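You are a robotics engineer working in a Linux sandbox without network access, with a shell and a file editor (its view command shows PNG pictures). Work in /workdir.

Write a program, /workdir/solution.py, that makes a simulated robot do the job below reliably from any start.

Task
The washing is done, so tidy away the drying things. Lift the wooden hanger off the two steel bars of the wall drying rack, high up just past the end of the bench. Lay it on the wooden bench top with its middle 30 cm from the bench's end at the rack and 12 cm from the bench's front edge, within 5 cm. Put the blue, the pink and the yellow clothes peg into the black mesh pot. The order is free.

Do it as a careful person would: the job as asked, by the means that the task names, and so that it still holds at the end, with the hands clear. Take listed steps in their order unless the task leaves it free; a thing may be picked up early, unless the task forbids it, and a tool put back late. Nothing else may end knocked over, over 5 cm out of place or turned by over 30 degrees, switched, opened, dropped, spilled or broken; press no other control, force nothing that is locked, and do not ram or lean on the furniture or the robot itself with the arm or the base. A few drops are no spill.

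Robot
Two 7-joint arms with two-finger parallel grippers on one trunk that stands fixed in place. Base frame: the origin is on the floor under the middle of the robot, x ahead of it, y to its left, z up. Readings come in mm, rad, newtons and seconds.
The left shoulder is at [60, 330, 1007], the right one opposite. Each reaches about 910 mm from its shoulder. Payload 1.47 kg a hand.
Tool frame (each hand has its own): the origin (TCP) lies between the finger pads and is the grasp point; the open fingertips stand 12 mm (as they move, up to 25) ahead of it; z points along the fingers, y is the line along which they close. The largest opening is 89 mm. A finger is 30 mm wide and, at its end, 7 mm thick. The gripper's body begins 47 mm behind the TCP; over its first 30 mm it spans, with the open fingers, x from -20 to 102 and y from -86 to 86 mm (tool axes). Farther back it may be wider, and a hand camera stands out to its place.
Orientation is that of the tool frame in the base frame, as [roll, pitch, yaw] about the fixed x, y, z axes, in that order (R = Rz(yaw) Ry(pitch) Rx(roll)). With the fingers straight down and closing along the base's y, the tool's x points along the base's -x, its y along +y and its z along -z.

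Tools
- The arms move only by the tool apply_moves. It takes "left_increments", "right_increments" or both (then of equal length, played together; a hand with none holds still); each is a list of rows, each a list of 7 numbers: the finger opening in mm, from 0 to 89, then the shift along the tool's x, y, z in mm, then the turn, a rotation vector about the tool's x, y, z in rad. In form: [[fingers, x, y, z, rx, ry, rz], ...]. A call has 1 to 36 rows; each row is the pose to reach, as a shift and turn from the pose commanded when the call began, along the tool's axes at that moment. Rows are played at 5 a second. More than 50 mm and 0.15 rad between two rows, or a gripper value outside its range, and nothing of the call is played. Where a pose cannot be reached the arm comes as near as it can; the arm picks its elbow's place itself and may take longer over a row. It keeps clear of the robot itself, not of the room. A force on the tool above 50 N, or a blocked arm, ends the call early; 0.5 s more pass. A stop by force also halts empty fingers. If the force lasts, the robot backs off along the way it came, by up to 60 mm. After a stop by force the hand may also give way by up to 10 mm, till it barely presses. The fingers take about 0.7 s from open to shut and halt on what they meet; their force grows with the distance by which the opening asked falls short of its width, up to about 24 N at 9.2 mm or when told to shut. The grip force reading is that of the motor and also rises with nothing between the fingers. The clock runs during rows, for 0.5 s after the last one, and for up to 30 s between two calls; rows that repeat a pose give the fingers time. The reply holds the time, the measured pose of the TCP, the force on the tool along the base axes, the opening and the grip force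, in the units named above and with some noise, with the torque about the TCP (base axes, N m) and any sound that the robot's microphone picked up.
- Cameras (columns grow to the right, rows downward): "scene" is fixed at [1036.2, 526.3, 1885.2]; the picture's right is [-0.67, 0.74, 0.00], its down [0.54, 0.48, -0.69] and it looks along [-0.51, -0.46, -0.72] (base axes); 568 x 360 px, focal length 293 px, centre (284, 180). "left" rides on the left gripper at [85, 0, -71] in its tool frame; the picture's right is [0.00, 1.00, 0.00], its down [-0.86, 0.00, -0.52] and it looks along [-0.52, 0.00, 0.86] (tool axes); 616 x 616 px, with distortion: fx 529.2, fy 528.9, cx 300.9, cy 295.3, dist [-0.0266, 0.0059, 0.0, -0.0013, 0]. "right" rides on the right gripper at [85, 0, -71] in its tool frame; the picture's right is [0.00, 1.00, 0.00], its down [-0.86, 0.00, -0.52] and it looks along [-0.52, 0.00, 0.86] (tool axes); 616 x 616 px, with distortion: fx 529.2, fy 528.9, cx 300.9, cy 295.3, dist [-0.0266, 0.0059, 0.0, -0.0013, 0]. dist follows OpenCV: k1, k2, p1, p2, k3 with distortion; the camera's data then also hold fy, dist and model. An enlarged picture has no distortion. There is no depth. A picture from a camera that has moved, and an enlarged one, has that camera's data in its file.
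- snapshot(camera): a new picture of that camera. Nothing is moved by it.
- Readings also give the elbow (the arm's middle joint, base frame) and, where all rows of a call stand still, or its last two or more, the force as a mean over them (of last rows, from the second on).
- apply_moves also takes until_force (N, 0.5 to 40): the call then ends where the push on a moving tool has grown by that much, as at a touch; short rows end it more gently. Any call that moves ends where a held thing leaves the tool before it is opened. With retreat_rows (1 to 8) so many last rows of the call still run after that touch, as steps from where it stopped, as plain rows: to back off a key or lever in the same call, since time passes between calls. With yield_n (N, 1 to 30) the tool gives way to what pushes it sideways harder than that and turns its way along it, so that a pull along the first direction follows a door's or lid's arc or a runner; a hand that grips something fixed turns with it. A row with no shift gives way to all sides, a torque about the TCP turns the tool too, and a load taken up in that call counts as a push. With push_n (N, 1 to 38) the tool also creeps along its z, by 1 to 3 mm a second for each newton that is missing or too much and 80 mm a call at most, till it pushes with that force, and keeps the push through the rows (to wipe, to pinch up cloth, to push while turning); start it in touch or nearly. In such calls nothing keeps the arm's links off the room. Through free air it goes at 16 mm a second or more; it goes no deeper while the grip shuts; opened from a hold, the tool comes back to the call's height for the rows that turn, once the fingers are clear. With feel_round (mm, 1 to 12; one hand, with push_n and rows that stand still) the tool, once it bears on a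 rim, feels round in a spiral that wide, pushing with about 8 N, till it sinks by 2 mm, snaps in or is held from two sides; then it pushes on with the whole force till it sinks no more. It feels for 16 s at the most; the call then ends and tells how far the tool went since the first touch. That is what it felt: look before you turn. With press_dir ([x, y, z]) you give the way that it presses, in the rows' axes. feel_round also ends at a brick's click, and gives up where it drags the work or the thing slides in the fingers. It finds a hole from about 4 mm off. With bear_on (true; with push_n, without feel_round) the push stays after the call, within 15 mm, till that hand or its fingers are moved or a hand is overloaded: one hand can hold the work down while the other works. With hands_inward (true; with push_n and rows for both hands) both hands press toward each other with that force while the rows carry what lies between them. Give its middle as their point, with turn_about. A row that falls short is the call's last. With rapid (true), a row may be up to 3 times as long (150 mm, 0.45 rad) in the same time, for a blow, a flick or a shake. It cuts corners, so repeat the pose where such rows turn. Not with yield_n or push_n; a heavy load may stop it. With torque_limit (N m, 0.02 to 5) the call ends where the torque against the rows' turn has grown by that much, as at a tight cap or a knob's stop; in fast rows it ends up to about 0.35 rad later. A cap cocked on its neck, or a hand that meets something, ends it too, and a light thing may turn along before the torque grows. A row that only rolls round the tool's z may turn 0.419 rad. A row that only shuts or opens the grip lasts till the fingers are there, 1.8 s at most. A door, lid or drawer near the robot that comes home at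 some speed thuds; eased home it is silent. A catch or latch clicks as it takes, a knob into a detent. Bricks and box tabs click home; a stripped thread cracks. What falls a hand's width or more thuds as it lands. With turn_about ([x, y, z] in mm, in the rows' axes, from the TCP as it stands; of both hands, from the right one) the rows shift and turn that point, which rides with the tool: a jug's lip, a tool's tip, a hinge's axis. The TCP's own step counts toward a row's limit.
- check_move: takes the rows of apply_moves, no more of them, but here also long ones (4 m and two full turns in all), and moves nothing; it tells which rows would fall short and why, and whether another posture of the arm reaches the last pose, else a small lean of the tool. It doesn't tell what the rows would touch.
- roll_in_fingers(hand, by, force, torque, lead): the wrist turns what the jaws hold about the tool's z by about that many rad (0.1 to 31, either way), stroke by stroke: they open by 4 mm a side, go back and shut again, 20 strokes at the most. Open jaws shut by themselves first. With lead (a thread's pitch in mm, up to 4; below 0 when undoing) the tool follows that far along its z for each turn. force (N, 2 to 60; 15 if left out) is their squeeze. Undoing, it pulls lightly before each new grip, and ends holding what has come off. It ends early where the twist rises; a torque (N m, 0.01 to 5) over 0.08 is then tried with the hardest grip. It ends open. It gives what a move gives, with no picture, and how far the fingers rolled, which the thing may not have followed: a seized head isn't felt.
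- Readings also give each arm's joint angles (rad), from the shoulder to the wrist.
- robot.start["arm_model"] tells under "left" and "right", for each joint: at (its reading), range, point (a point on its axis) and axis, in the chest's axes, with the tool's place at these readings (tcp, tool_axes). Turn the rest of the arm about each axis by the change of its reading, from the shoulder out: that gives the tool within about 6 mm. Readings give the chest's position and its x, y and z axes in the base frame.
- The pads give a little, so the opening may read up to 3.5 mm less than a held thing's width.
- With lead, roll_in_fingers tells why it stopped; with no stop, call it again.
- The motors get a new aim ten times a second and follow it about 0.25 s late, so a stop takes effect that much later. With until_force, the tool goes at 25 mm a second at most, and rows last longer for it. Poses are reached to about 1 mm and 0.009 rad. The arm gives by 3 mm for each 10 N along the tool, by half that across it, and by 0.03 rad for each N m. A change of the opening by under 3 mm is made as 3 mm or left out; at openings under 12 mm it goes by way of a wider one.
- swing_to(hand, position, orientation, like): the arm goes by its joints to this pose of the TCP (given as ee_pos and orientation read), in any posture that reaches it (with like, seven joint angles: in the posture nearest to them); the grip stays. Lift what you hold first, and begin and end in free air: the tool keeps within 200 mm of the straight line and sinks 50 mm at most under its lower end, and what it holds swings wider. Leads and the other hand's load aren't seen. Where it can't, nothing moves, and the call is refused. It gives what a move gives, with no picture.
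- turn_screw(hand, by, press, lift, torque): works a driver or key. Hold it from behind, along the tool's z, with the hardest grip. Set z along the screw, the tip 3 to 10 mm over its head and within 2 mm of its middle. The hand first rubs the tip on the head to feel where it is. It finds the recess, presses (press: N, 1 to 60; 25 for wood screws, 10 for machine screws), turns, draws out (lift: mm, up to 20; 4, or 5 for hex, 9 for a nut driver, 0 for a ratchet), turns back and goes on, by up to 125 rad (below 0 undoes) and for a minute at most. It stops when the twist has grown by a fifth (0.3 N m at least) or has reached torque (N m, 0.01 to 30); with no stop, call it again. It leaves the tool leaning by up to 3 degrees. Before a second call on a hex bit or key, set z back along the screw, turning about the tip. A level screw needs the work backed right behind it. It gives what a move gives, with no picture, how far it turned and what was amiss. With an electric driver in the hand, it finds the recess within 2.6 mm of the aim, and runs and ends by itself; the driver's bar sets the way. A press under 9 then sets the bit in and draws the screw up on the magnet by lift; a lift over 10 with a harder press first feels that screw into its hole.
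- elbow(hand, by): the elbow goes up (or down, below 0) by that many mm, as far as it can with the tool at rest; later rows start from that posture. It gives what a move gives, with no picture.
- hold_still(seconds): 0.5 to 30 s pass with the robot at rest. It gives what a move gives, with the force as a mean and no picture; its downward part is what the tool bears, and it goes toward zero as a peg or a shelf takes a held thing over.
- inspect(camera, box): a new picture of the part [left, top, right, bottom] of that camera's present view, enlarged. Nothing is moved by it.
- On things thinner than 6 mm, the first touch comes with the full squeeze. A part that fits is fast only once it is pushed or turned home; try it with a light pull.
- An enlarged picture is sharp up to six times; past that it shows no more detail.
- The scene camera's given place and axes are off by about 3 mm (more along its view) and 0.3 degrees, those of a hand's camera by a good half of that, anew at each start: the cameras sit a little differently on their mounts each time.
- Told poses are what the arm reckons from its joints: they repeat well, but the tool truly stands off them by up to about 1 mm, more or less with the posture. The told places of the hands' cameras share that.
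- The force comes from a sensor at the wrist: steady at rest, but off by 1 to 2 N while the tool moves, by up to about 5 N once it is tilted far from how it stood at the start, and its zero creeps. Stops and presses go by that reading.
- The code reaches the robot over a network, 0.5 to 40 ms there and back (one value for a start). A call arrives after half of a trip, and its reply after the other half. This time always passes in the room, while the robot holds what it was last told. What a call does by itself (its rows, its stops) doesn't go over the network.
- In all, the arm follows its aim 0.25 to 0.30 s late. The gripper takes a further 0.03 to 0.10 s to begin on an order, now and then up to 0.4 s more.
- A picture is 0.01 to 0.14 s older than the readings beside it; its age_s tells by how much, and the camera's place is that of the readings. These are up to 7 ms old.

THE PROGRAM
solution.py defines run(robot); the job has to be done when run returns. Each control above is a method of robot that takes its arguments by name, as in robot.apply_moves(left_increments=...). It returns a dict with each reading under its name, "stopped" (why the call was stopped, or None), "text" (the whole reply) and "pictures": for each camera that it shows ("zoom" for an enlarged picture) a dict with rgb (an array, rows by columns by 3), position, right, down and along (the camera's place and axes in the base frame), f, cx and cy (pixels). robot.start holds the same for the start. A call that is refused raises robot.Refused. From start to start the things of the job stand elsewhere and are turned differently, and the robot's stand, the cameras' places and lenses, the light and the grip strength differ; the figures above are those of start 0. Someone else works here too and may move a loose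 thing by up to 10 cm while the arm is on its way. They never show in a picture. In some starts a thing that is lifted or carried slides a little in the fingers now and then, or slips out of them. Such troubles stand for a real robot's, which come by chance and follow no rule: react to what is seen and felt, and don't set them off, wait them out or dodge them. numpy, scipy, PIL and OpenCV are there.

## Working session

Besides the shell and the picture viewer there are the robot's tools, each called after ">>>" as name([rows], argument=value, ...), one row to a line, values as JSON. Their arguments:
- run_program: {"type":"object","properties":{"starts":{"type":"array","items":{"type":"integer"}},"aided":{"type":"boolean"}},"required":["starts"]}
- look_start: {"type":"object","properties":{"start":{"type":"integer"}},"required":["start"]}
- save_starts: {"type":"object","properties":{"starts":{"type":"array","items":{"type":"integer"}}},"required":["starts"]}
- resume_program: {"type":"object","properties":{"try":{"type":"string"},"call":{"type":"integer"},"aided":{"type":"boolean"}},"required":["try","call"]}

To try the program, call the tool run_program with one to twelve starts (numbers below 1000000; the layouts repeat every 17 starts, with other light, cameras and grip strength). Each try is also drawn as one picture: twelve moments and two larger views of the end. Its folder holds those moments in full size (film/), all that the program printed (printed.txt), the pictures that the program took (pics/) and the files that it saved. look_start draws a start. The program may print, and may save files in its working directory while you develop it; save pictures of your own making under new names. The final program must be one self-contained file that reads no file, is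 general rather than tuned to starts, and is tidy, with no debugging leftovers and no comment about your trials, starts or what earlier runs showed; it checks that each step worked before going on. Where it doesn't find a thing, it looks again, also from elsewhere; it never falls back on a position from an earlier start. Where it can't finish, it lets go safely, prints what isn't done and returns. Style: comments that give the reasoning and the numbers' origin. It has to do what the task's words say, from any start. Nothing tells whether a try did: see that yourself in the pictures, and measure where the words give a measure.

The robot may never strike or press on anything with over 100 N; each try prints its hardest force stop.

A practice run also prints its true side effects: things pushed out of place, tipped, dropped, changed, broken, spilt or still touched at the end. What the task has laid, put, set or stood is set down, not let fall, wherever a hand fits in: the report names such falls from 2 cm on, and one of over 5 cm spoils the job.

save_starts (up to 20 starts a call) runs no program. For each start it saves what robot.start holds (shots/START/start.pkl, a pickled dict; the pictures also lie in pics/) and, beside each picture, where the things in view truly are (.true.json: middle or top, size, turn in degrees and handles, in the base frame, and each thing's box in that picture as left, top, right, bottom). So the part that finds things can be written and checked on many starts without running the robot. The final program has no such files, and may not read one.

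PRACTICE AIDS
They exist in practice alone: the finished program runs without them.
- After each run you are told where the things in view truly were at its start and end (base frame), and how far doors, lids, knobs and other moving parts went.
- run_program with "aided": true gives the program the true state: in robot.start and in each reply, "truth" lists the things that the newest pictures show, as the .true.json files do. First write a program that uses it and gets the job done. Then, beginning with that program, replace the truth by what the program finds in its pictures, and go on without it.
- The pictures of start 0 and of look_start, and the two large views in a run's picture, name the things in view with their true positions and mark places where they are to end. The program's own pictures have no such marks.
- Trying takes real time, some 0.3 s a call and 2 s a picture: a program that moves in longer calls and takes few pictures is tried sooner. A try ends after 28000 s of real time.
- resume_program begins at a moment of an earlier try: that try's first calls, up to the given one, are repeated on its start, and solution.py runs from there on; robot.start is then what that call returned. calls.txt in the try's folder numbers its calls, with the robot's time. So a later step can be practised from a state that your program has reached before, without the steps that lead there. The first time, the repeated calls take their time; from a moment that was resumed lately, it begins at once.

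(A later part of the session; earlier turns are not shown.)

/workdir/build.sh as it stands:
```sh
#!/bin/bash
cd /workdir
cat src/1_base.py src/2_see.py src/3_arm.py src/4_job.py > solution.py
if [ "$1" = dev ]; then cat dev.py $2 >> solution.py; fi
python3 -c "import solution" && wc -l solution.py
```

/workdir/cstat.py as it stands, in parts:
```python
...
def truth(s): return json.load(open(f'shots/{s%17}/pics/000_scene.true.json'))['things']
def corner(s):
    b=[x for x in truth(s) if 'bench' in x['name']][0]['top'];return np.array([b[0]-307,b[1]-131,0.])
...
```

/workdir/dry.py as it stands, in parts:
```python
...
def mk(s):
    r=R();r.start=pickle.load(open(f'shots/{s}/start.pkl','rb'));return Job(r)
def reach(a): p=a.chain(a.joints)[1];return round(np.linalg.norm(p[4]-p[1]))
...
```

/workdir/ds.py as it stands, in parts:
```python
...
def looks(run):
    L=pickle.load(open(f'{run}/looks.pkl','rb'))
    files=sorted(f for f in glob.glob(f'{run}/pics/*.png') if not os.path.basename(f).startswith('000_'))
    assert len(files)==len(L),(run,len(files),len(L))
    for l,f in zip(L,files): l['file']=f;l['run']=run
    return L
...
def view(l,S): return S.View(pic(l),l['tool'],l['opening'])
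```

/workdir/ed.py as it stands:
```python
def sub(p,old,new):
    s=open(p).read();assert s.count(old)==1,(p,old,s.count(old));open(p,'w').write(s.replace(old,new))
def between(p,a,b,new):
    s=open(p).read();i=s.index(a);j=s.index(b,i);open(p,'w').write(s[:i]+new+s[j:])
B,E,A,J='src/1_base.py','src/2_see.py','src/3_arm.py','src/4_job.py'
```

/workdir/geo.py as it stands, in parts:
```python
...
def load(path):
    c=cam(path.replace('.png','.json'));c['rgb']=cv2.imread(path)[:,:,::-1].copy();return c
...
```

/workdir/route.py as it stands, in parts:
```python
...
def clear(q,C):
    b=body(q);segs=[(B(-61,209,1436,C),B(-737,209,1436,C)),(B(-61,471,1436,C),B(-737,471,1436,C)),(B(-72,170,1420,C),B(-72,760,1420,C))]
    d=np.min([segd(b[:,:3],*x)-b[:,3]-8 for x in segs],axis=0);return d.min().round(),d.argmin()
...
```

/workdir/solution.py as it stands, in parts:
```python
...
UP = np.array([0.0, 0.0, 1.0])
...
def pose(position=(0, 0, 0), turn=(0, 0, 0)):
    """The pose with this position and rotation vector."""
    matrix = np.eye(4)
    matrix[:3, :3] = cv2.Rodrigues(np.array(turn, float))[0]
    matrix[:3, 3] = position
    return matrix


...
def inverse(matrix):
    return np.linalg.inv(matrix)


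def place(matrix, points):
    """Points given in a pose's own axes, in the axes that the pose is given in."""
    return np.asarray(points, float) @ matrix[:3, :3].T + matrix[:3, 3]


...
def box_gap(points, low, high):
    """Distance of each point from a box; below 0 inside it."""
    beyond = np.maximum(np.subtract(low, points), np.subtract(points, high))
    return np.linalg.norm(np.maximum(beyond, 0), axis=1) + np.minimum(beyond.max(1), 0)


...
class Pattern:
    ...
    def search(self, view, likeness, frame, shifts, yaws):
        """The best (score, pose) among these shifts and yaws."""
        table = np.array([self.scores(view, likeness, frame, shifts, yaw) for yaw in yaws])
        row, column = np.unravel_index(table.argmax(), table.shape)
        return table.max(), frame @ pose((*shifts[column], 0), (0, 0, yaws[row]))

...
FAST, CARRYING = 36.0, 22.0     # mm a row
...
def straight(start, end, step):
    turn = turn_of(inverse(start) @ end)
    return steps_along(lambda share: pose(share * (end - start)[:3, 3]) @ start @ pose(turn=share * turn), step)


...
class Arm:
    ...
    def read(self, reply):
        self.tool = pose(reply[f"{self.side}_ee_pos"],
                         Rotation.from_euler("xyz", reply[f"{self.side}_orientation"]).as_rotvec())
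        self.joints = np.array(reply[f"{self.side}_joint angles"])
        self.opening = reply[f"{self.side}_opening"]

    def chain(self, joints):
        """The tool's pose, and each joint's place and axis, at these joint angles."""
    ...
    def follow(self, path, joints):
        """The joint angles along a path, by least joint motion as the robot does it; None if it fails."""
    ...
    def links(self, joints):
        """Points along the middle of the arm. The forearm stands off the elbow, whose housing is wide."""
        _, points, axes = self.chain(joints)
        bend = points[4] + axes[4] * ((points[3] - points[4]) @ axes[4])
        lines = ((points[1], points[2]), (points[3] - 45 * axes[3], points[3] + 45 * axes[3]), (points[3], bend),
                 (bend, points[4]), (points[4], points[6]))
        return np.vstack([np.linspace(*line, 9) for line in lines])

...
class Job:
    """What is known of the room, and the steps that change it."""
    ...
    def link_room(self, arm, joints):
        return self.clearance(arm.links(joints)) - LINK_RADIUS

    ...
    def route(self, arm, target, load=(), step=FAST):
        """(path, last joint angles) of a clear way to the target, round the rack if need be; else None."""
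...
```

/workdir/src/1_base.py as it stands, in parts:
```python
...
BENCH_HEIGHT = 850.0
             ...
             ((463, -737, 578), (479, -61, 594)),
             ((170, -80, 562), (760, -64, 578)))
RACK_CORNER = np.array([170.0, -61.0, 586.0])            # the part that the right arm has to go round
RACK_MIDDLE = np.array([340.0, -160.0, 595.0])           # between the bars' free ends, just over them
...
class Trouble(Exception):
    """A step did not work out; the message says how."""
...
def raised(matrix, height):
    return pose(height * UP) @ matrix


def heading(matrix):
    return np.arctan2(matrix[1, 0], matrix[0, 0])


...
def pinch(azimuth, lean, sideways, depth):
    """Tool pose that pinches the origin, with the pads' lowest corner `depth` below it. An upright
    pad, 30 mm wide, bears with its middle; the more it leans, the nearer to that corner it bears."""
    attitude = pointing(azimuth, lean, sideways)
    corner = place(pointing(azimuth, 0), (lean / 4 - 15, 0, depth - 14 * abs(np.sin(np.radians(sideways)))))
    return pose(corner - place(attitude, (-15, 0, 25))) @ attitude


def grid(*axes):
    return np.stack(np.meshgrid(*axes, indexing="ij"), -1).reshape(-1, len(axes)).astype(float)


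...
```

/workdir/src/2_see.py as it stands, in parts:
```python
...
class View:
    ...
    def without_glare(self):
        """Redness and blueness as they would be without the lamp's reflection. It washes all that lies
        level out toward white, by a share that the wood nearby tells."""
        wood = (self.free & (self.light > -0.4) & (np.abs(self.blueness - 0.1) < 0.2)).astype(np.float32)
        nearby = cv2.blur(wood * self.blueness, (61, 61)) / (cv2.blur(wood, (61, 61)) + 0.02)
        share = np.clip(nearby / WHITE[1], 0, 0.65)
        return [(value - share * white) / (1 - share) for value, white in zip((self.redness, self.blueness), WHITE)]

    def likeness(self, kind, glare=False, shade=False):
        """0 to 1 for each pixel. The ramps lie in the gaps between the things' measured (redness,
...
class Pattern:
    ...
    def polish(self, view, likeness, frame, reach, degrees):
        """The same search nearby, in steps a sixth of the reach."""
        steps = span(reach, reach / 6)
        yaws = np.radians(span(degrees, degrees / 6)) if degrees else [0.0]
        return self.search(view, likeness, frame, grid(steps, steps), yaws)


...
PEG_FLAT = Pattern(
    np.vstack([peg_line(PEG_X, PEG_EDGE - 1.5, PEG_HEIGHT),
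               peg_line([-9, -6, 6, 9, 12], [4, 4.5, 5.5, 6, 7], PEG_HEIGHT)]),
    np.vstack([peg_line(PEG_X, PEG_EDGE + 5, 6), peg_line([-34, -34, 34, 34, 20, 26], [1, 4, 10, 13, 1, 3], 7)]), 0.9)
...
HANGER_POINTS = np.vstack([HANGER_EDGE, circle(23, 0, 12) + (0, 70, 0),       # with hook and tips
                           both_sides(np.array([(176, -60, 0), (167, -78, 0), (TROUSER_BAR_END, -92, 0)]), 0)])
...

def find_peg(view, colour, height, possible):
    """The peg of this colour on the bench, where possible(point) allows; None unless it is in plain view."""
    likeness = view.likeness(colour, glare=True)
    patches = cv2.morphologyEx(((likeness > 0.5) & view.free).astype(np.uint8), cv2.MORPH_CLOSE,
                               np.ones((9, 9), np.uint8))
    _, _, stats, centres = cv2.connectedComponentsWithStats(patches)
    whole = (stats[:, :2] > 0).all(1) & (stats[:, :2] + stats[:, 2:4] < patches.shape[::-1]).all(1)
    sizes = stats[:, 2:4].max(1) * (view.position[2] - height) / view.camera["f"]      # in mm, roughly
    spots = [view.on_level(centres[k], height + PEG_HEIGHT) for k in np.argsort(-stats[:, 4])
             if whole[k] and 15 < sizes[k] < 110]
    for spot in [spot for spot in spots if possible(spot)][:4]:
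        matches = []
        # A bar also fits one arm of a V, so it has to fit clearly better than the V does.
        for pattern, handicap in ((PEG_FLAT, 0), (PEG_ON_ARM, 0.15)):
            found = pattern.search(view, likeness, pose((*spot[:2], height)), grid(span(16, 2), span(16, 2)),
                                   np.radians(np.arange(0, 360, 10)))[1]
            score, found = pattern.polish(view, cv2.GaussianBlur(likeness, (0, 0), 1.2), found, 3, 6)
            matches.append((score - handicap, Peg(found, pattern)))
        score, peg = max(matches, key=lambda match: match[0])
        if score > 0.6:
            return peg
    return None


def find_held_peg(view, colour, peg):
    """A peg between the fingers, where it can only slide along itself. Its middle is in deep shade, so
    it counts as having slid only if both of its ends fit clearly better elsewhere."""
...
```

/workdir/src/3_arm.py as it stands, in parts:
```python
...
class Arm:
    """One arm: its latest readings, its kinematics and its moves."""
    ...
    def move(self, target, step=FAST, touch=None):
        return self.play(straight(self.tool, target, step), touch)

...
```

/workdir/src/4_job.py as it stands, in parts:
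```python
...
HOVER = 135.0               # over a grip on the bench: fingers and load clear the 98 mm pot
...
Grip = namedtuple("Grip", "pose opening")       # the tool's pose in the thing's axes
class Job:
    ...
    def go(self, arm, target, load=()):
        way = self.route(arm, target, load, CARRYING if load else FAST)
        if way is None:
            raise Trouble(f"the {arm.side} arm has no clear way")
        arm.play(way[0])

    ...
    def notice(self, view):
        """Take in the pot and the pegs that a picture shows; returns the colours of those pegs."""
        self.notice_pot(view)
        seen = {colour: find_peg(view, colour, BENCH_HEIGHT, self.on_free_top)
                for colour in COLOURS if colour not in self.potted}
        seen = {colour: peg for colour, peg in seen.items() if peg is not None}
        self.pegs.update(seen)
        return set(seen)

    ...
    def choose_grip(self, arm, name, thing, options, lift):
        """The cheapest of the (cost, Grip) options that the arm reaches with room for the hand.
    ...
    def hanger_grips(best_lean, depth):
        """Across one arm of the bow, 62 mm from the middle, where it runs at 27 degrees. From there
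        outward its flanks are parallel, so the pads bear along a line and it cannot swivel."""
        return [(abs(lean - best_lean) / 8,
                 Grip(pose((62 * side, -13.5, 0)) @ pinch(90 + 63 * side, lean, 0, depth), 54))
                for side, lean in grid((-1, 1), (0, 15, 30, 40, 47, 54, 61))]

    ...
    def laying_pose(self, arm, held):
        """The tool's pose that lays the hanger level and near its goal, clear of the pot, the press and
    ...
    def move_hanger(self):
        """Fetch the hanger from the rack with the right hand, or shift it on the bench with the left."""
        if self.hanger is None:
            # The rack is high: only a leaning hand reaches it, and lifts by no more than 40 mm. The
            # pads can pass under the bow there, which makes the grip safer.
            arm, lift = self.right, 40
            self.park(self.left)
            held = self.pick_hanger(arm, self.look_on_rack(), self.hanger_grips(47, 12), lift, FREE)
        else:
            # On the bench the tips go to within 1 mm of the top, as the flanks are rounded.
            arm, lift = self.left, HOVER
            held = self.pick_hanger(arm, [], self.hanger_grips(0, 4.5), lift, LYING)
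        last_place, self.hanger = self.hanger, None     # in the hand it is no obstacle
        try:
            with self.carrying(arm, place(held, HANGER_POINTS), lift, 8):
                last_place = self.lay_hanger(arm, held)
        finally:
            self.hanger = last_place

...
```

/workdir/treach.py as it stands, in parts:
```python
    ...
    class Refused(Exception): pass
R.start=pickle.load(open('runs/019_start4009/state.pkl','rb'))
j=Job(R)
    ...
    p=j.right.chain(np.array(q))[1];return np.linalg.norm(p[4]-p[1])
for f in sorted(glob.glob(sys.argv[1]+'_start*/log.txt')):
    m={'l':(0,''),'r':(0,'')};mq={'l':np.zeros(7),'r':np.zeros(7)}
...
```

View /workdir/pics/m.png

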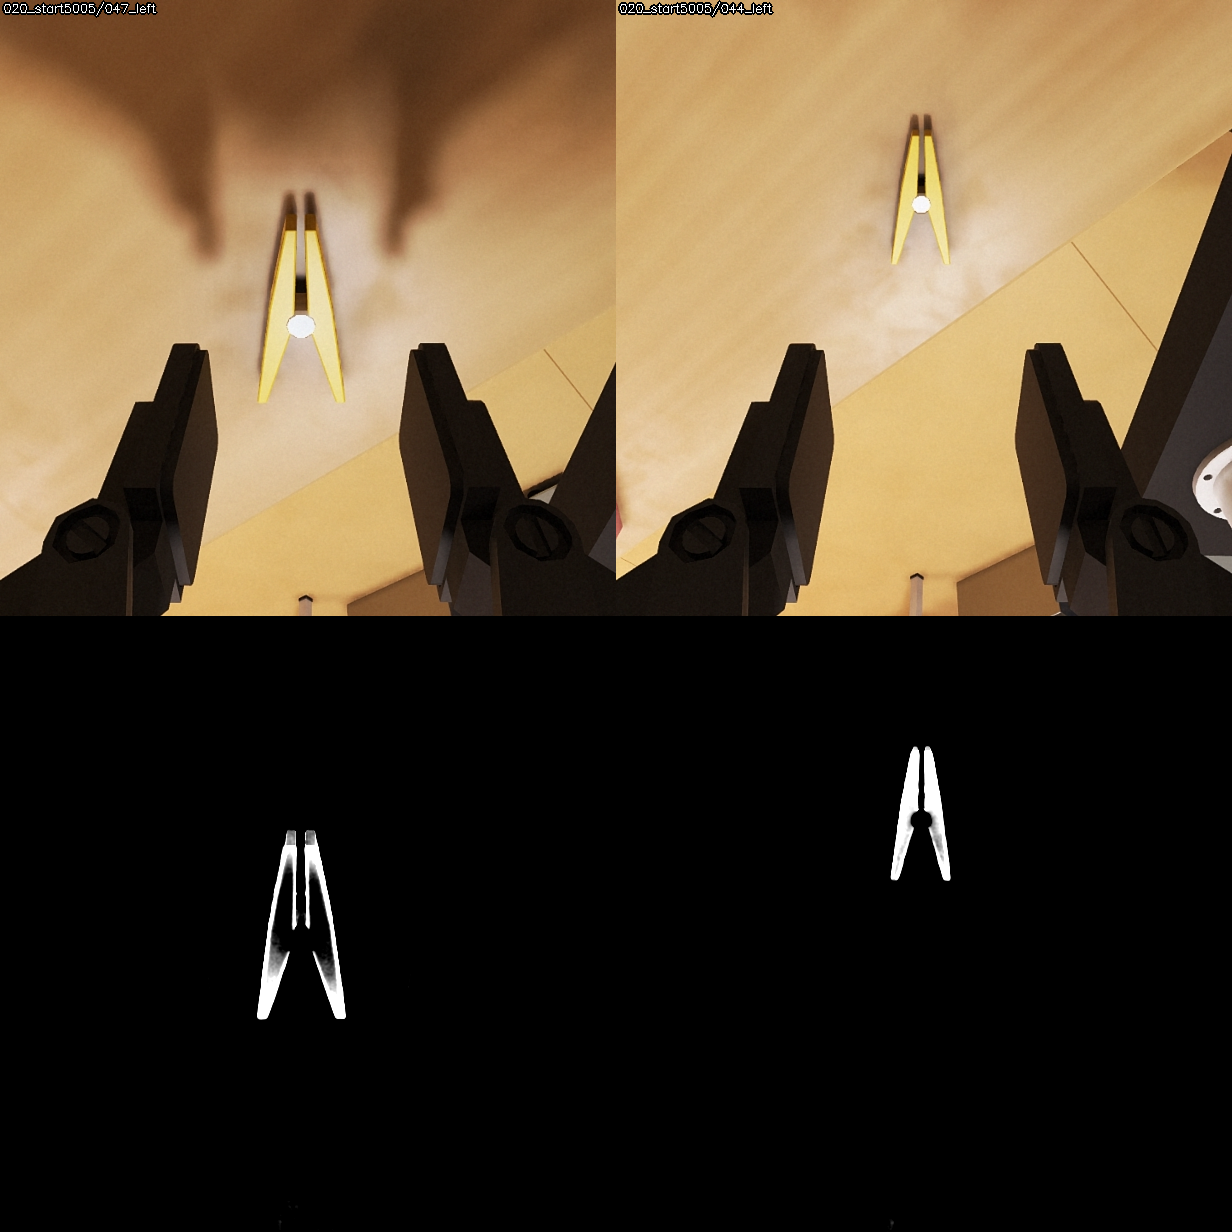

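```bash
cd /workdir && cat > tlay.py <<'E'
import re,glob,pickle,numpy as np,sys
np.set_printoptions(precision=2,suppress=True,linewidth=200)
from solution import *
from cstat import corner
class R: 
    class Refused(Exception): pass
R.start=pickle.load(open('runs/019_start4009/state.pkl','rb'))
j=Job(R);a=j.right
TOWEL=np.array([[248.0, -648.0, 1209.0], [90.0, -796.0, 1207.0], [125.0, -840.0, 1280.0], [276.0, -681.0, 1279.0]])
tw=place(inverse(pose((234,-36,850),(0,0,-np.pi/4))),TOWEL)
if len(sys.argv)>2: print('towel in bench frame',tw)
for f in sorted(glob.glob(sys.argv[1]+'_start*/log.txt')):
    s=int(f.split('start')[1].split('/')[0]);j.bench=pose(corner(s%17)+850*UP,(0,0,-np.pi/4))
    txt=open(f).read()
    if '>> set_down' not in txt: continue
    pre,post=txt[txt.index('>> move_hanger'):].split('>> set_down')[:2]
    Q=lambda t:[np.array(eval(g)) for g in re.findall(r' r n\d+ .* q(\[.*?\])',t)]
    qs=Q(pre);qe=Q(post)[0]
    k=[i for i,g in enumerate(re.findall(r' r n\d+ .* op([\d.]+)',pre)) if float(g)<40][1]
    a.joints=qs[k];a.tool=a.chain(qs[k])[0];a.opening=30
    way=j.route(a,a.chain(qs[-1])[0],step=CARRYING)
    pe=a.follow(straight(a.chain(qs[-1])[0],a.chain(qe)[0],FAST),way[1])[-1]
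    L=place(inverse(j.bench),a.links(qe))
    lean=re.search(r'choose_grip hanger.*rot\[180. -(\d+)',pre)[1]
    print(f[5:8],f'{s%17:2d}',lean,'real',qe,'pred',pe[[0,1,2,5]],'elbow off',round(np.linalg.norm(a.chain(pe)[1][3]-a.chain(qe)[1][3])),'towel',round(box_gap(L,(440,-700,350),(500,-420,600)).min()-55),'room',round(j.link_room(a,qe)))
E
python3 tlay.py runs/020 v; python3 tlay.py 'runs/01[256]' | sort -k2 -n
```

```text
towel in bench frame [[ 442.65 -422.85  359.  ]
 [ 435.58 -639.22  357.  ]
 [ 491.44 -645.59  430.  ]
 [ 485.78 -426.39  429.  ]]Traceback (most recent call last):
  File "/workdir/tlay.py", line 22, in <module>
    pe=a.follow(straight(a.chain(qs[-1])[0],a.chain(qe)[0],FAST),way[1])[-1]
                                                                 ~~~^^^
TypeError: 'NoneType' object is not subscriptable
Traceback (most recent call last):
  File "/workdir/tlay.py", line 22, in <module>
    pe=a.follow(straight(a.chain(qs[-1])[0],a.chain(qe)[0],FAST),way[1])[-1]
                                                                 ~~~^^^
TypeError: 'NoneType' object is not subscriptable
```

```bash
cd /workdir && sed -i "s/re.findall(r' r n\\\\d+ .\* q(/re.findall(r' r n\\\\d+ .* op.* q(/" tlay.py && grep -n "Q=lambda" tlay.py; python3 tlay.py runs/020; python3 tlay.py 'runs/01[256]' | sort -k2 -n
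```

```text
17:    Q=lambda t:[np.array(eval(g)) for g in re.findall(r' r n\d+ .* op.* q(\[.*?\])',t)]
020 14 54 real [ 1.34  0.32 -0.82  2.24  1.8   0.73 -2.15] pred [ 1.29  0.3  -0.77  0.71] elbow off 6 towel 347 room 65
020  6 54 real [ 1.42  0.35 -0.94  2.29  1.98  0.85 -2.35] pred [ 2.42 -1.07 -1.63 -0.32] elbow off 329 towel 351 room 51
020  7 54 real [ 2.44 -1.1  -1.63  2.44  0.76 -0.5  -1.85] pred [ 2.44 -1.   -1.71 -0.44] elbow off 28 towel 103 room 54
020  9 54 real [ 2.74 -0.41 -2.09  2.23  2.2   0.29 -2.85] pred [ 2.45 -1.04 -1.73 -0.47] elbow off 181 towel 212 room 48
020 13 54 real [ 1.51  0.41 -1.04  2.25  1.88  0.86 -2.17] pred [ 1.57  0.45 -1.11  0.9 ] elbow off 13 towel 355 room 61
020 16 54 real [ 1.26  0.4  -0.91  2.22  1.85  0.94 -2.27] pred [ 1.4   0.5  -1.09  1.04] elbow off 32 towel 396 room 54
015  0 54 real [ 1.09  0.41 -0.57  2.07  1.79  0.72 -2.13] pred [ 1.12  0.42 -0.61  0.74] elbow off 4 towel 326 room 61
016  0 54 real [ 0.88  0.37 -0.32  2.06  1.75  0.61 -2.16] pred [ 0.85  0.36 -0.29  0.6 ] elbow off 3 towel 304 room 63
015  1 54 real [ 0.51  0.49  0.13  1.87  1.57  0.46 -2.05] pred [0.47 0.49 0.17 0.45] elbow off 4 towel 256 room 62
016  1 54 real [ 0.44  0.5   0.2   1.87  1.56  0.44 -2.06] pred [0.45 0.49 0.18 0.44] elbow off 2 towel 248 room 61
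015  2 47 real [ 0.59  0.35  0.01  2.07  1.85  0.51 -2.35] pred [ 0.82  0.36 -0.24  0.58] elbow off 21 towel 278 room 57
016  2 54 real [ 0.92  0.38 -0.36  2.07  1.77  0.64 -2.16] pred [ 0.91  0.37 -0.35  0.64] elbow off 1 towel 308 room 61
015  3 54 real [ 1.38  0.41 -0.62  2.06  2.41  0.25 -2.27] pred [ 1.19  0.38 -0.43  0.2 ] elbow off 23 towel 342 room 62
016  3 54 real [ 1.18  0.39 -0.41  2.    2.5   0.19 -2.41] pred [ 1.    0.37 -0.23  0.15] elbow off 19 towel 334 room 63
015  4 54 real [ 1.15  0.37 -0.42  2.05  2.32  0.29 -2.29] pred [ 1.12  0.37 -0.38  0.28] elbow off 3 towel 332 room 64
016  4 54 real [ 1.15  0.37 -0.44  2.07  2.29  0.35 -2.31] pred [ 1.13  0.37 -0.41  0.34] elbow off 3 towel 333 room 59
015  5 54 real [ 0.53  0.47  0.07  1.94  1.95  0.57 -2.41] pred [ 0.69  0.47 -0.11  0.63] elbow off 19 towel 256 room 43
016  5 54 real [ 0.47  0.48  0.17  1.89  1.64  0.45 -2.13] pred [0.5  0.48 0.13 0.46] elbow off 4 towel 251 room 59
016  6 47 real [ 0.91  0.1  -0.32  2.22  1.4   0.5  -1.84] pred [ 0.95  0.1  -0.37  0.51] elbow off 1 towel 289 room 72
012  8 54 real [ 1.14  0.42 -0.62  2.08  1.82  0.73 -2.13] pred [ 1.13  0.42 -0.61  0.72] elbow off 2 towel 332 room 61
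015  8 54 real [ 0.89  0.36 -0.37  2.12  1.99  0.73 -2.44] pred [ 1.15  0.42 -0.65  0.82] elbow off 30 towel 302 room 48
016  8 54 real [ 0.9   0.37 -0.35  2.06  1.76  0.63 -2.14] pred [ 0.9   0.37 -0.34  0.63] elbow off 1 towel 306 room 62
016  9 47 real [ 0.92  0.2  -0.26  2.24  1.72  0.4  -2.06] pred [ 0.95  0.21 -0.3   0.41] elbow off 2 towel 311 room 76
016 10 54 real [ 1.26  0.39 -0.53  2.07  2.34  0.33 -2.27] pred [ 1.15  0.37 -0.41  0.29] elbow off 13 towel 337 room 60
012 11 54 real [ 1.09  0.36 -0.43  2.1   2.13  0.44 -2.28] pred [ 1.12  0.36 -0.46  0.45] elbow off 3 towel 325 room 58
016 11 54 real [ 1.07  0.35 -0.4   2.09  2.    0.41 -2.15] pred [ 1.04  0.35 -0.36  0.4 ] elbow off 4 towel 323 room 65
012 12 54 real [ 0.92  0.37 -0.35  2.07  1.77  0.62 -2.19] pred [ 0.9   0.37 -0.33  0.61] elbow off 2 towel 307 room 63
015 12 54 real [ 0.88  0.38 -0.33  2.02  1.54  0.64 -1.95] pred [ 0.75  0.37 -0.19  0.59] elbow off 13 towel 306 room 74
012 13 47 real [ 0.86  0.23 -0.28  2.21  1.6   0.53 -2.05] pred [ 0.91  0.24 -0.33  0.54] elbow off 3 towel 309 room 75
015 13 47 real [ 0.88  0.23 -0.29  2.22  1.59  0.52 -2.04] pred [ 0.9   0.23 -0.32  0.52] elbow off 2 towel 309 room 76
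012 14 54 real [ 1.43  0.31 -0.89  2.32  2.15  0.77 -2.6 ] pred [ 2.44 -1.06 -1.74 -0.47] elbow off 328 towel 348 room 47
015 14 47 real [ 0.85  0.23 -0.27  2.21  1.58  0.52 -2.02] pred [ 0.87  0.23 -0.29  0.52] elbow off 1 towel 309 room 76
012 15 54 real [ 1.11  0.41 -0.58  2.06  1.82  0.69 -2.15] pred [ 1.08  0.41 -0.54  0.68] elbow off 4 towel 330 room 62
015 15 54 real [ 1.06  0.41 -0.52  2.03  1.68  0.66 -2.02] pred [ 0.98  0.39 -0.41  0.62] elbow off 10 towel 326 room 69
012 16 47 real [ 0.83  0.27 -0.38  2.16  1.5   0.64 -2.03] pred [ 0.81  0.27 -0.35  0.63] elbow off 2 towel 348 room 76
015 16 47 real [ 0.84  0.27 -0.39  2.17  1.52  0.64 -2.05] pred [ 0.86  0.27 -0.41  0.64] elbow off 1 towel 348 room 74
016 16 47 real [ 0.87  0.28 -0.43  2.16  1.51  0.64 -2.03] pred [ 0.84  0.28 -0.39  0.63] elbow off 3 towel 351 room 76
```

```bash
cd /workdir && cat > tmc.py <<'E'
import re,sys
ARGS=sys.argv[1:];sys.argv=sys.argv[:1]
exec(open('dry.py').read().split("if __name__")[0])
rng=np.random.default_rng(1)
LOG={int(f.split('start')[1].split('/')[0])%17:f for f in sorted(glob.glob('runs/01[256]_start*/log.txt')+glob.glob('runs/020_start*/log.txt'))}
rec=[]
def play(self,path,touch=None):
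    q=self.follow(path,self.joints)
    if q is None: raise Trouble('short')
    rec.extend(q);self.joints=q[-1];self.tool=path[-1];self.opening=self.asked if self.asked else 30;return False
Arm.play=play
def trial(s,lean):
    j=mk(s);T=truth(s);Rt=j.right
    j.bench=pose(corner(s)+850*UP+np.r_[rng.normal(0,2,2),0]+(3,-3,0),(0,0,-np.pi/4+rng.normal(0,.005)))
    j.pot=pose([t for t in T if t['name']=='pen pot'][0]['centre'][:2]+[850])
    Rt.joints=np.array(eval(re.search(r'SWING.*\n.* q(\[.*?\])',open(LOG[s]).read().split('>> move_hanger')[1])[1]));Rt.tool=Rt.chain(Rt.joints)[0]
    H=j.hanger=pose(corner(s)+850*UP,(0,0,-np.pi/4))@pose((334.5,-153,594),(np.radians(-9.7),0,0))@pose(turn=rng.normal(0,.015,3)*(1,1,.3))
    G=j.hanger_grips(47,12) if lean is None else [(0,Grip(pose((-62,-13.5,0))@pinch(27,lean,0,12),54))]
    g=j.choose_grip(Rt,'hanger',H,G,40);t=H@g.pose;Rt.asked=54;j.go(Rt,raised(t,40));Rt.move(t);Rt.asked=0;Rt.move(raised(t,40));r=reach(Rt);j.hanger=None
    held=inverse(g.pose)@pose(turn=rng.normal(0,.015,3)*(1,1,.3));lp=j.laying_pose(Rt,held);e=inverse(j.bench)@lp@held;rec.clear()
    j.go(Rt,raised(lp,HOVER),[place(held,HANGER_POINTS)]);Rt.move(lp);Q=np.array(rec)
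    return f'{np.degrees(np.arccos(-g.pose[2,2])):.0f}:r{r} y{np.degrees(heading(e)):.0f} w{Q[:,5].min():.2f} q{Q[:,0].max():.1f}'
for s in map(int,ARGS[1].split(',')):
    for lean in eval(ARGS[0]):
        o=[]
        for k in range(4):
            try:o.append(trial(s,lean))
            except Trouble as e:o.append('none')
        print(f'{s:2d}',' | '.join(o),flush=True)
E
(python3 tmc.py "(47,50,52)" 6,7,16 > /tmp/a.txt & python3 tmc.py "(50,52,54,57)" 3,5 > /tmp/b.txt; wait); cat /tmp/a.txt /tmp/b.txt
```

```text
 6 none | 47:r631 y90 w0.51 q1.0 | 47:r632 y90 w0.48 q1.1 | 47:r633 y90 w0.47 q1.0
 6 50:r614 y90 w0.47 q1.2 | 50:r620 y90 w0.42 q1.3 | 50:r614 y90 w0.45 q1.3 | 50:r622 y90 w0.44 q1.2
 6 52:r616 y90 w0.41 q1.4 | 52:r605 y90 w0.36 q1.6 | 52:r611 y90 w0.38 q1.5 | 52:r608 y90 w0.35 q1.6
 7 47:r628 y84 w0.36 q1.1 | 47:r627 y84 w0.36 q1.0 | none | 47:r633 y84 w0.39 q1.0
 7 50:r617 y84 w0.31 q1.4 | 50:r616 y84 w0.30 q1.4 | 50:r623 y84 w0.30 q1.3 | 50:r620 y78 w0.18 q1.4
 7 52:r616 y84 w0.25 q1.6 | 52:r613 y78 w0.12 q1.7 | 52:r619 y84 w0.28 q1.5 | 52:r613 y78 w0.14 q1.7
16 47:r631 y90 w0.60 q0.9 | 47:r631 y90 w0.62 q0.9 | 47:r629 y90 w0.59 q1.0 | 47:r630 y90 w0.59 q1.0
16 50:r617 y90 w0.54 q1.2 | 50:r617 y90 w0.57 q1.1 | 50:r622 y90 w0.57 q1.1 | 50:r617 y90 w0.53 q1.2
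16 52:r610 y90 w0.51 q1.3 | 52:r611 y90 w0.47 q1.4 | 52:r612 y90 w0.48 q1.3 | 52:r608 y90 w0.52 q1.3
 3 50:r633 y66 w-0.09 q0.9 | 50:r628 y66 w-0.09 q0.9 | 50:r633 y72 w0.15 q0.8 | 50:r619 y66 w-0.58 q0.6
 3 52:r614 y72 w0.11 q1.1 | 52:r621 y72 w0.08 q1.1 | 52:r614 y66 w-0.02 q1.1 | 52:r622 y72 w0.06 q1.1
 3 54:r608 y66 w-0.06 q1.2 | 54:r612 y72 w0.04 q1.4 | 54:r616 y66 w-0.05 q1.2 | 54:r614 y66 w-0.03 q1.2
 3 57:r597 y72 w-0.66 q2.8 | 57:r589 y66 w-0.78 q3.0 | 57:r597 y72 w-0.67 q2.8 | 57:r593 y72 w-0.66 q2.8
 5 none | none | none | none
 5 52:r629 y90 w0.45 q0.6 | 52:r629 y90 w0.37 q0.6 | 52:r627 y90 w0.37 q0.6 | 52:r624 y90 w0.36 q0.6
 5 54:r613 y90 w0.46 q0.7 | 54:r621 y90 w0.46 q0.7 | 54:r617 y90 w0.48 q0.7 | 54:r621 y90 w0.45 q0.7
 5 57:r619 y90 w0.45 q0.8 | 57:r604 y90 w0.44 q0.8 | 57:r600 y90 w0.43 q0.9 | 57:r611 y90 w0.42 q0.8
```

```bash
cd /workdir && python3 - <<'E'
from ed import *
sub(J, "grid((-1, 1), (0, 15, 30, 40, 47, 54, 61))]", "grid((-1, 1), (0, 15, 30, 40, *range(47, 60, 2)))]")
sub(J, '''            # The rack is high: only a leaning hand reaches it, and lifts by no more than 40 mm. The
            # pads can pass under the bow there, which makes the grip safer.
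''', '''            # The rack is high: only a leaning hand reaches it, and lifts by no more than 40 mm. The least
            # lean is best, as more would straighten the wrist at the bench, where the elbow then swings
            # wide. The pads can pass under the bow on the rack, which makes the grip safer.
''')
sub(B, '''             ((170, -80, 562), (760, -64, 578)))
''', '''             ((170, -80, 562), (760, -64, 578)),
             ((430, -650, 350), (495, -420, 600)))       # the towel on the far bar
''')
E
./build.sh; python3 tmc.py "(None,)" 0,1,3,4,6,7,9,10,14,16; cat tp.py; cat ds.py; grep -h "find_peg yellow" runs/020_start5005/log.txt | cut -c1-90
```

```text
1211 solution.py
 0 51:r629 y90 w0.49 q0.9 | 49:r632 y90 w0.49 q0.8 | 51:r629 y90 w0.54 q0.8 | 47:r631 y90 w0.43 q0.8
 1 51:r629 y90 w0.39 q0.6 | 53:r627 y90 w0.46 q0.6 | 51:r629 y90 w0.40 q0.6 | 53:r628 y90 w0.44 q0.6
 3 49:r628 y66 w-0.59 q0.6 | 49:r632 y72 w0.09 q0.8 | 51:r628 y66 w-0.05 q0.9 | 49:r634 y66 w-0.58 q0.6
 4 49:r630 y72 w0.09 q0.8 | 47:r630 y72 w0.06 q0.8 | 49:r631 y72 w0.09 q0.8 | 49:r627 y72 w0.05 q0.8
 6 47:r632 y90 w0.50 q1.0 | 47:r634 y90 w0.49 q1.0 | 49:r630 y90 w0.49 q1.1 | 49:r630 y90 w0.47 q1.1
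 7 47:r630 y84 w0.39 q1.1 | 47:r619 y78 w0.23 q1.3 | 47:r624 y78 w0.26 q1.2 | 47:r628 y78 w0.25 q1.1
 9 47:r630 y84 w0.37 q1.1 | 47:r631 y84 w0.38 q1.1 | 47:r628 y84 w0.36 q1.1 | 49:r629 y84 w0.34 q1.2
10 49:r629 y72 w0.09 q0.8 | 47:r634 y78 w0.22 q0.8 | 47:r630 y78 w0.19 q0.8 | 49:r634 y72 w0.07 q0.8
14 47:r630 y90 w0.49 q1.0 | 47:r632 y90 w0.51 q1.0 | 47:r629 y90 w0.53 q1.0 | 49:r632 y90 w0.51 q1.0
16 47:r629 y90 w0.58 q1.0 | 49:r628 y90 w0.58 q1.0 | 47:r630 y90 w0.59 q1.0 | 47:r628 y90 w0.59 q1.0
"""peg finder recall / false alarms over recorded looks"""
import ds,solution as S,cv2,numpy as np,glob,pickle,sys,time
from cstat import corner
from multiprocessing import Pool
cv2.setNumThreads(1)
def one(run):
    s=int(run.split('start')[1])%17;B=S.pose(corner(s)+850*S.UP,(0,0,-np.pi/4))@S.pose((5,0,0));out=[];n=0;errs=[]
    for l in ds.looks(run):
        if l['side']!='left' or not l['truth'] or l['by'][0] not in('look_down','pick_peg'): continue
        v=ds.view(l,S);pot=[t['centre'] for t in l['truth'] if t['name']=='pen pot']
        def poss(p):
            x,y,_=S.place(S.inverse(B),p)
            return -25<x<325 and -25<y<900 and not(pot and np.linalg.norm(p[:2]-pot[0][:2])<40)
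        T=[t for t in l['truth'] if t['name']=='clothes peg' and t['centre'][2]<868 and poss(np.array(t['centre']))]
        found={c:S.find_peg(v,c,850,poss) for c in S.COLOURS};found={c:p for c,p in found.items() if p}
        for t in T:
            P=S.pose((*t['centre'][:2],850),(0,0,np.radians(t['yaw'])))
            vis=not np.isnan(v.sample(v.light,S.place(P,S.PEG_FLAT.points)[None])).any()
            m=[c for c,p in found.items() if np.linalg.norm(p.pose[:2,3]-P[:2,3])<14]
            if not m:
                if vis: out.append(f"MISS {l['file']} {l['by'][0]} {t['centre']} px{v.project(P[:3,3]).round()}")
                continue
            n+=1
            if len(m)>1: out.append(f"TWICE {l['file']} {m}")
            p=found.pop(m[0]);e=S.inverse(P)@p.pose
            if (p.pattern is not S.PEG_FLAT)!=(t['centre'][2]>856.5): out.append(f"PATTERN {l['file']} {m} {t['centre']} vis{vis}")
            elif l['by'][0]=='pick_peg':
                errs.append((*e[:2,3],np.degrees(S.heading(e))))
                if np.linalg.norm(e[:2,3])>3.5: out.append(f"CLOSE {l['file']} {m} {e[:2,3].round(1)} {np.degrees(S.heading(e)):.0f} px{v.project(P[:3,3]).round()} dist{np.linalg.norm(l['tool'][:2,3]-P[:2,3]):.0f}")
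            elif np.linalg.norm(e[:2,3])>8 or abs(S.heading(e))>.15: out.append(f"OFF {l['file']} {m} {e[:2,3].round(1)} {np.degrees(S.heading(e)):.0f}")
        for c,p in found.items(): out.append(f"FALSE {l['file']} {c} {p.pose[:2,3].round()} {'flat' if p.pattern is S.PEG_FLAT else 'arm'}")
    return out,n,errs
if __name__=='__main__':
    runs=sorted(sum([glob.glob(f'runs/{a}_*') for a in sys.argv[1:]],[]));t=time.time()
    R=Pool(2).map(one,runs,1)
    for o,n,e in R:
        for x in o: print(x.replace('runs/','').replace('/pics',''))
    E=np.array(sum([r[2] for r in R],[]));print('hits',sum(r[1] for r in R),'err mean',E.mean(0).round(1),'max',np.abs(E).max(0).round(1),f't{time.time()-t:.0f}')
"""dataset access: looks(run) -> list of dict(file, side, tool, opening, truth, by)"""
import pickle,glob,json,os,numpy as np,cv2
def looks(run):
    L=pickle.load(open(f'{run}/looks.pkl','rb'))
    files=sorted(f for f in glob.glob(f'{run}/pics/*.png') if not os.path.basename(f).startswith('000_'))
    assert len(files)==len(L),(run,len(files),len(L))
    for l,f in zip(L,files): l['file']=f;l['run']=run
    return L
def pic(l):
    p=json.load(open(l['file'][:-4]+'.json'));p=p.get('camera',p) if isinstance(p.get('camera'),dict) else p
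    p['rgb']=cv2.imread(l['file'])[...,::-1].copy();return p
def view(l,S): return S.View(pic(l),l['tool'],l['opening'])
   find_peg yellow Peg [407.   31.8 850. ] rot[ 0.  0. 94.] flat  (0.1s)
   find_peg yellow Peg [407.1  31.2 850. ] rot[ 0.  0. 93.] flat  (0.1s)
   find_peg yellow Peg [406.5  30.7 850. ] rot[ 0.  0. 94.] flat  (0.1s)
   find_peg yellow Peg [407.8  19.1 850. ] rot[ 0.  0. 95.] flat  (0.1s)
   find_peg yellow Peg [407.7  32.6 850. ] rot[ 0.  0. 94.] flat  (0.1s)
   find_peg yellow Peg [405.6  32.5 850. ] rot[ 0.  0. 94.] flat  (0.1s)
   find_peg yellow Peg [406.7  31.9 850. ] rot[ 0.  0. 94.] flat  (0.1s)
   find_peg yellow Peg [406.9  31.3 850. ] rot[ 0.  0. 94.] flat  (0.1s)
   find_peg yellow Peg [406.5  30.6 850. ] rot[ 0.  0. 93.] flat  (0.1s)
   find_peg yellow Peg [409.6  35.9 850. ] rot[ 0.  0. 94.] flat  (0.1s)
   find_peg yellow Peg [409.7  36.5 850. ] rot[ 0.  0. 94.] flat  (0.1s)
```

```bash
cd /workdir && cat > tgl.py <<'E'
import ds,solution as S,cv2,numpy as np,glob,sys
from multiprocessing import Pool
cv2.setNumThreads(1)
def score(v,c,lk):
    "best flat score near the spot under the tool"
    return S.PEG_FLAT.polish(v,cv2.GaussianBlur(lk,(0,0),1.2),c,3,6)
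def one(run):
    out=[];L=ds.looks(run)
    for a,b in zip(L,L[1:]):
        if a['by'][0]==b['by'][0]=='pick_peg' and b['tool'][2,3]<960:
            va,vb=ds.view(a,S),ds.view(b,S)
            near=lambda p:np.linalg.norm((p-b['tool'][:3,3])[:2])<35
            for c in S.COLOURS:
                p=S.find_peg(va,c,850,near)
                if p:
                    r=[]
                    for v in (va,vb):
                        lk=v.likeness(c,glare=True);s,f=score(v,p.pose,lk);s,f=score(v,f,lk);r.append(round(float(s),2))
                    out.append((min(r),r,c,b['file'].replace('runs/','').replace('/pics',''),b['n']))
    return out
if __name__=='__main__':
    R=sorted(sum(Pool(2).map(one,sorted(sum([glob.glob(f'runs/{a}_*') for a in sys.argv[1:]],[])),1),[]))
    for r in R[:10]:print(r[1:])
    print(len(R),np.percentile([r[0] for r in R],[10,50,90]))
E
python3 tgl.py 012 015 016 020; python3 - <<'E'
import ds,solution as S,numpy as np
l=[l for l in ds.looks('runs/020_start5005') if l['n']==36][0];v=ds.view(l,S);r,b=v.without_glare()
for n,(x,y) in dict(top=(283,320),top2=(320,340),top3=(287,270),tip=(265,390),wood=(240,320),wood2=(360,280),between=(300,380)).items():
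    print(n,v.camera['rgb'][y,x],np.round([v.redness[y,x],v.blueness[y,x],v.light[y,x],r[y,x],b[y,x]],2))
E
```

```text
([0.94, 0.54], 'yellow', '020_start5005/047_left.png', 36)
([1.0, 0.87], 'blue', '020_start5011/020_left.png', 15)
([0.92, 0.88], 'pink', '015_start1011/044_left.png', 34)
([0.99, 0.92], 'blue', '015_start2002/020_left.png', 15)
([1.0, 0.92], 'blue', '016_start3015/044_left.png', 34)
([1.0, 0.93], 'blue', '020_start5004/044_left.png', 34)
([0.98, 0.94], 'pink', '015_start2007/020_left.png', 15)
([0.97, 0.96], 'pink', '016_start3000/044_left.png', 34)
([0.99, 0.96], 'pink', '012_start42/043_left.png', 33)
([0.99, 0.96], 'pink', '015_start2005/032_left.png', 25)
113 [0.962 1.    1.   ]
top [238 224 174] [-0.11  0.1   0.22 -0.1  -0.02]
top2 [238 225 177] [-0.11  0.11  0.23 -0.09 -0.07]
top3 [235 221 164] [-0.11  0.05  0.21 -0.1  -0.03]
tip [238 222 133] [-0.1  -0.15  0.2  -0.08 -0.42]
wood [209 181 146] [-0.03  0.15  0.02  0.02  0.05]
wood2 [211 188 171] [-0.06  0.25  0.06  0.02  0.13]
between [218 193 166] [-0.05  0.2   0.08  0.03  0.07]
```

```bash
cd /workdir && python3 - <<'E'
from ed import *
sub(E, '''def find_peg(view, colour, height, possible):
    """The peg of this colour on the bench, where possible(point) allows; None unless it is in plain view."""
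    likeness = view.likeness(colour, glare=True)
''', '''def find_peg(view, colour, height, possible, known=None):
    """The peg of this colour on the bench, where possible(point) allows; None unless it is in plain view.
    In strong glare only its rim keeps its colour, which will do where the peg is `known` to lie."""
    likeness = view.likeness(colour, glare=True)
    blurred = cv2.GaussianBlur(likeness, (0, 0), 1.2)
''')
sub(E, "pattern.polish(view, cv2.GaussianBlur(likeness, (0, 0), 1.2), found, 3, 6)", "pattern.polish(view, blurred, found, 3, 6)")
sub(E, '''        if score > 0.6:
            return peg
    return None
''', '''        if score > 0.6:
            return peg
    if known is None:
        return None
    score, found = known.pattern.polish(view, blurred, known.pose, 3, 6)
    return known._replace(pose=found) if score > 0.4 else None
''')
sub(J, "find_peg(view, colour, BENCH_HEIGHT, self.on_free_top)", "find_peg(view, colour, BENCH_HEIGHT, self.on_free_top, self.pegs.get(colour))")
E
./build.sh; python3 - <<'E'
import ds,solution as S,numpy as np
L={l['n']:l for l in ds.looks('runs/020_start5005')}
p=S.find_peg(ds.view(L[34],S),'yellow',850,lambda p:True);q=S.find_peg(ds.view(L[36],S),'yellow',850,lambda p:True,p)
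print(p.pose[:2,3],q.pose[:2,3],np.degrees(S.heading(q.pose)))
for d in (12,25,60): print(d,S.find_peg(ds.view(L[36],S),'yellow',850,lambda p:True,p._replace(pose=S.pose((d,0,0))@p.pose)), S.find_peg(ds.view(L[36],S),'pink',850,lambda p:True,p))
E
./build.sh dev; python3 -c "
print([(s,s%17) for s in range(5000,5035) if s%17 in (3,4,10,7,1,5,0,8)])"
```

```text
1216 solution.py
[405.61225887  32.49768534] [408.00153429  34.1684226 ] 94.0
12 None None
25 None None
60 None None
1281 solution.py
[(5001, 3), (5002, 4), (5003, 5), (5005, 7), (5006, 8), (5008, 10), (5015, 0), (5016, 1), (5018, 3), (5019, 4), (5020, 5), (5022, 7), (5023, 8), (5025, 10), (5032, 0), (5033, 1)]
```

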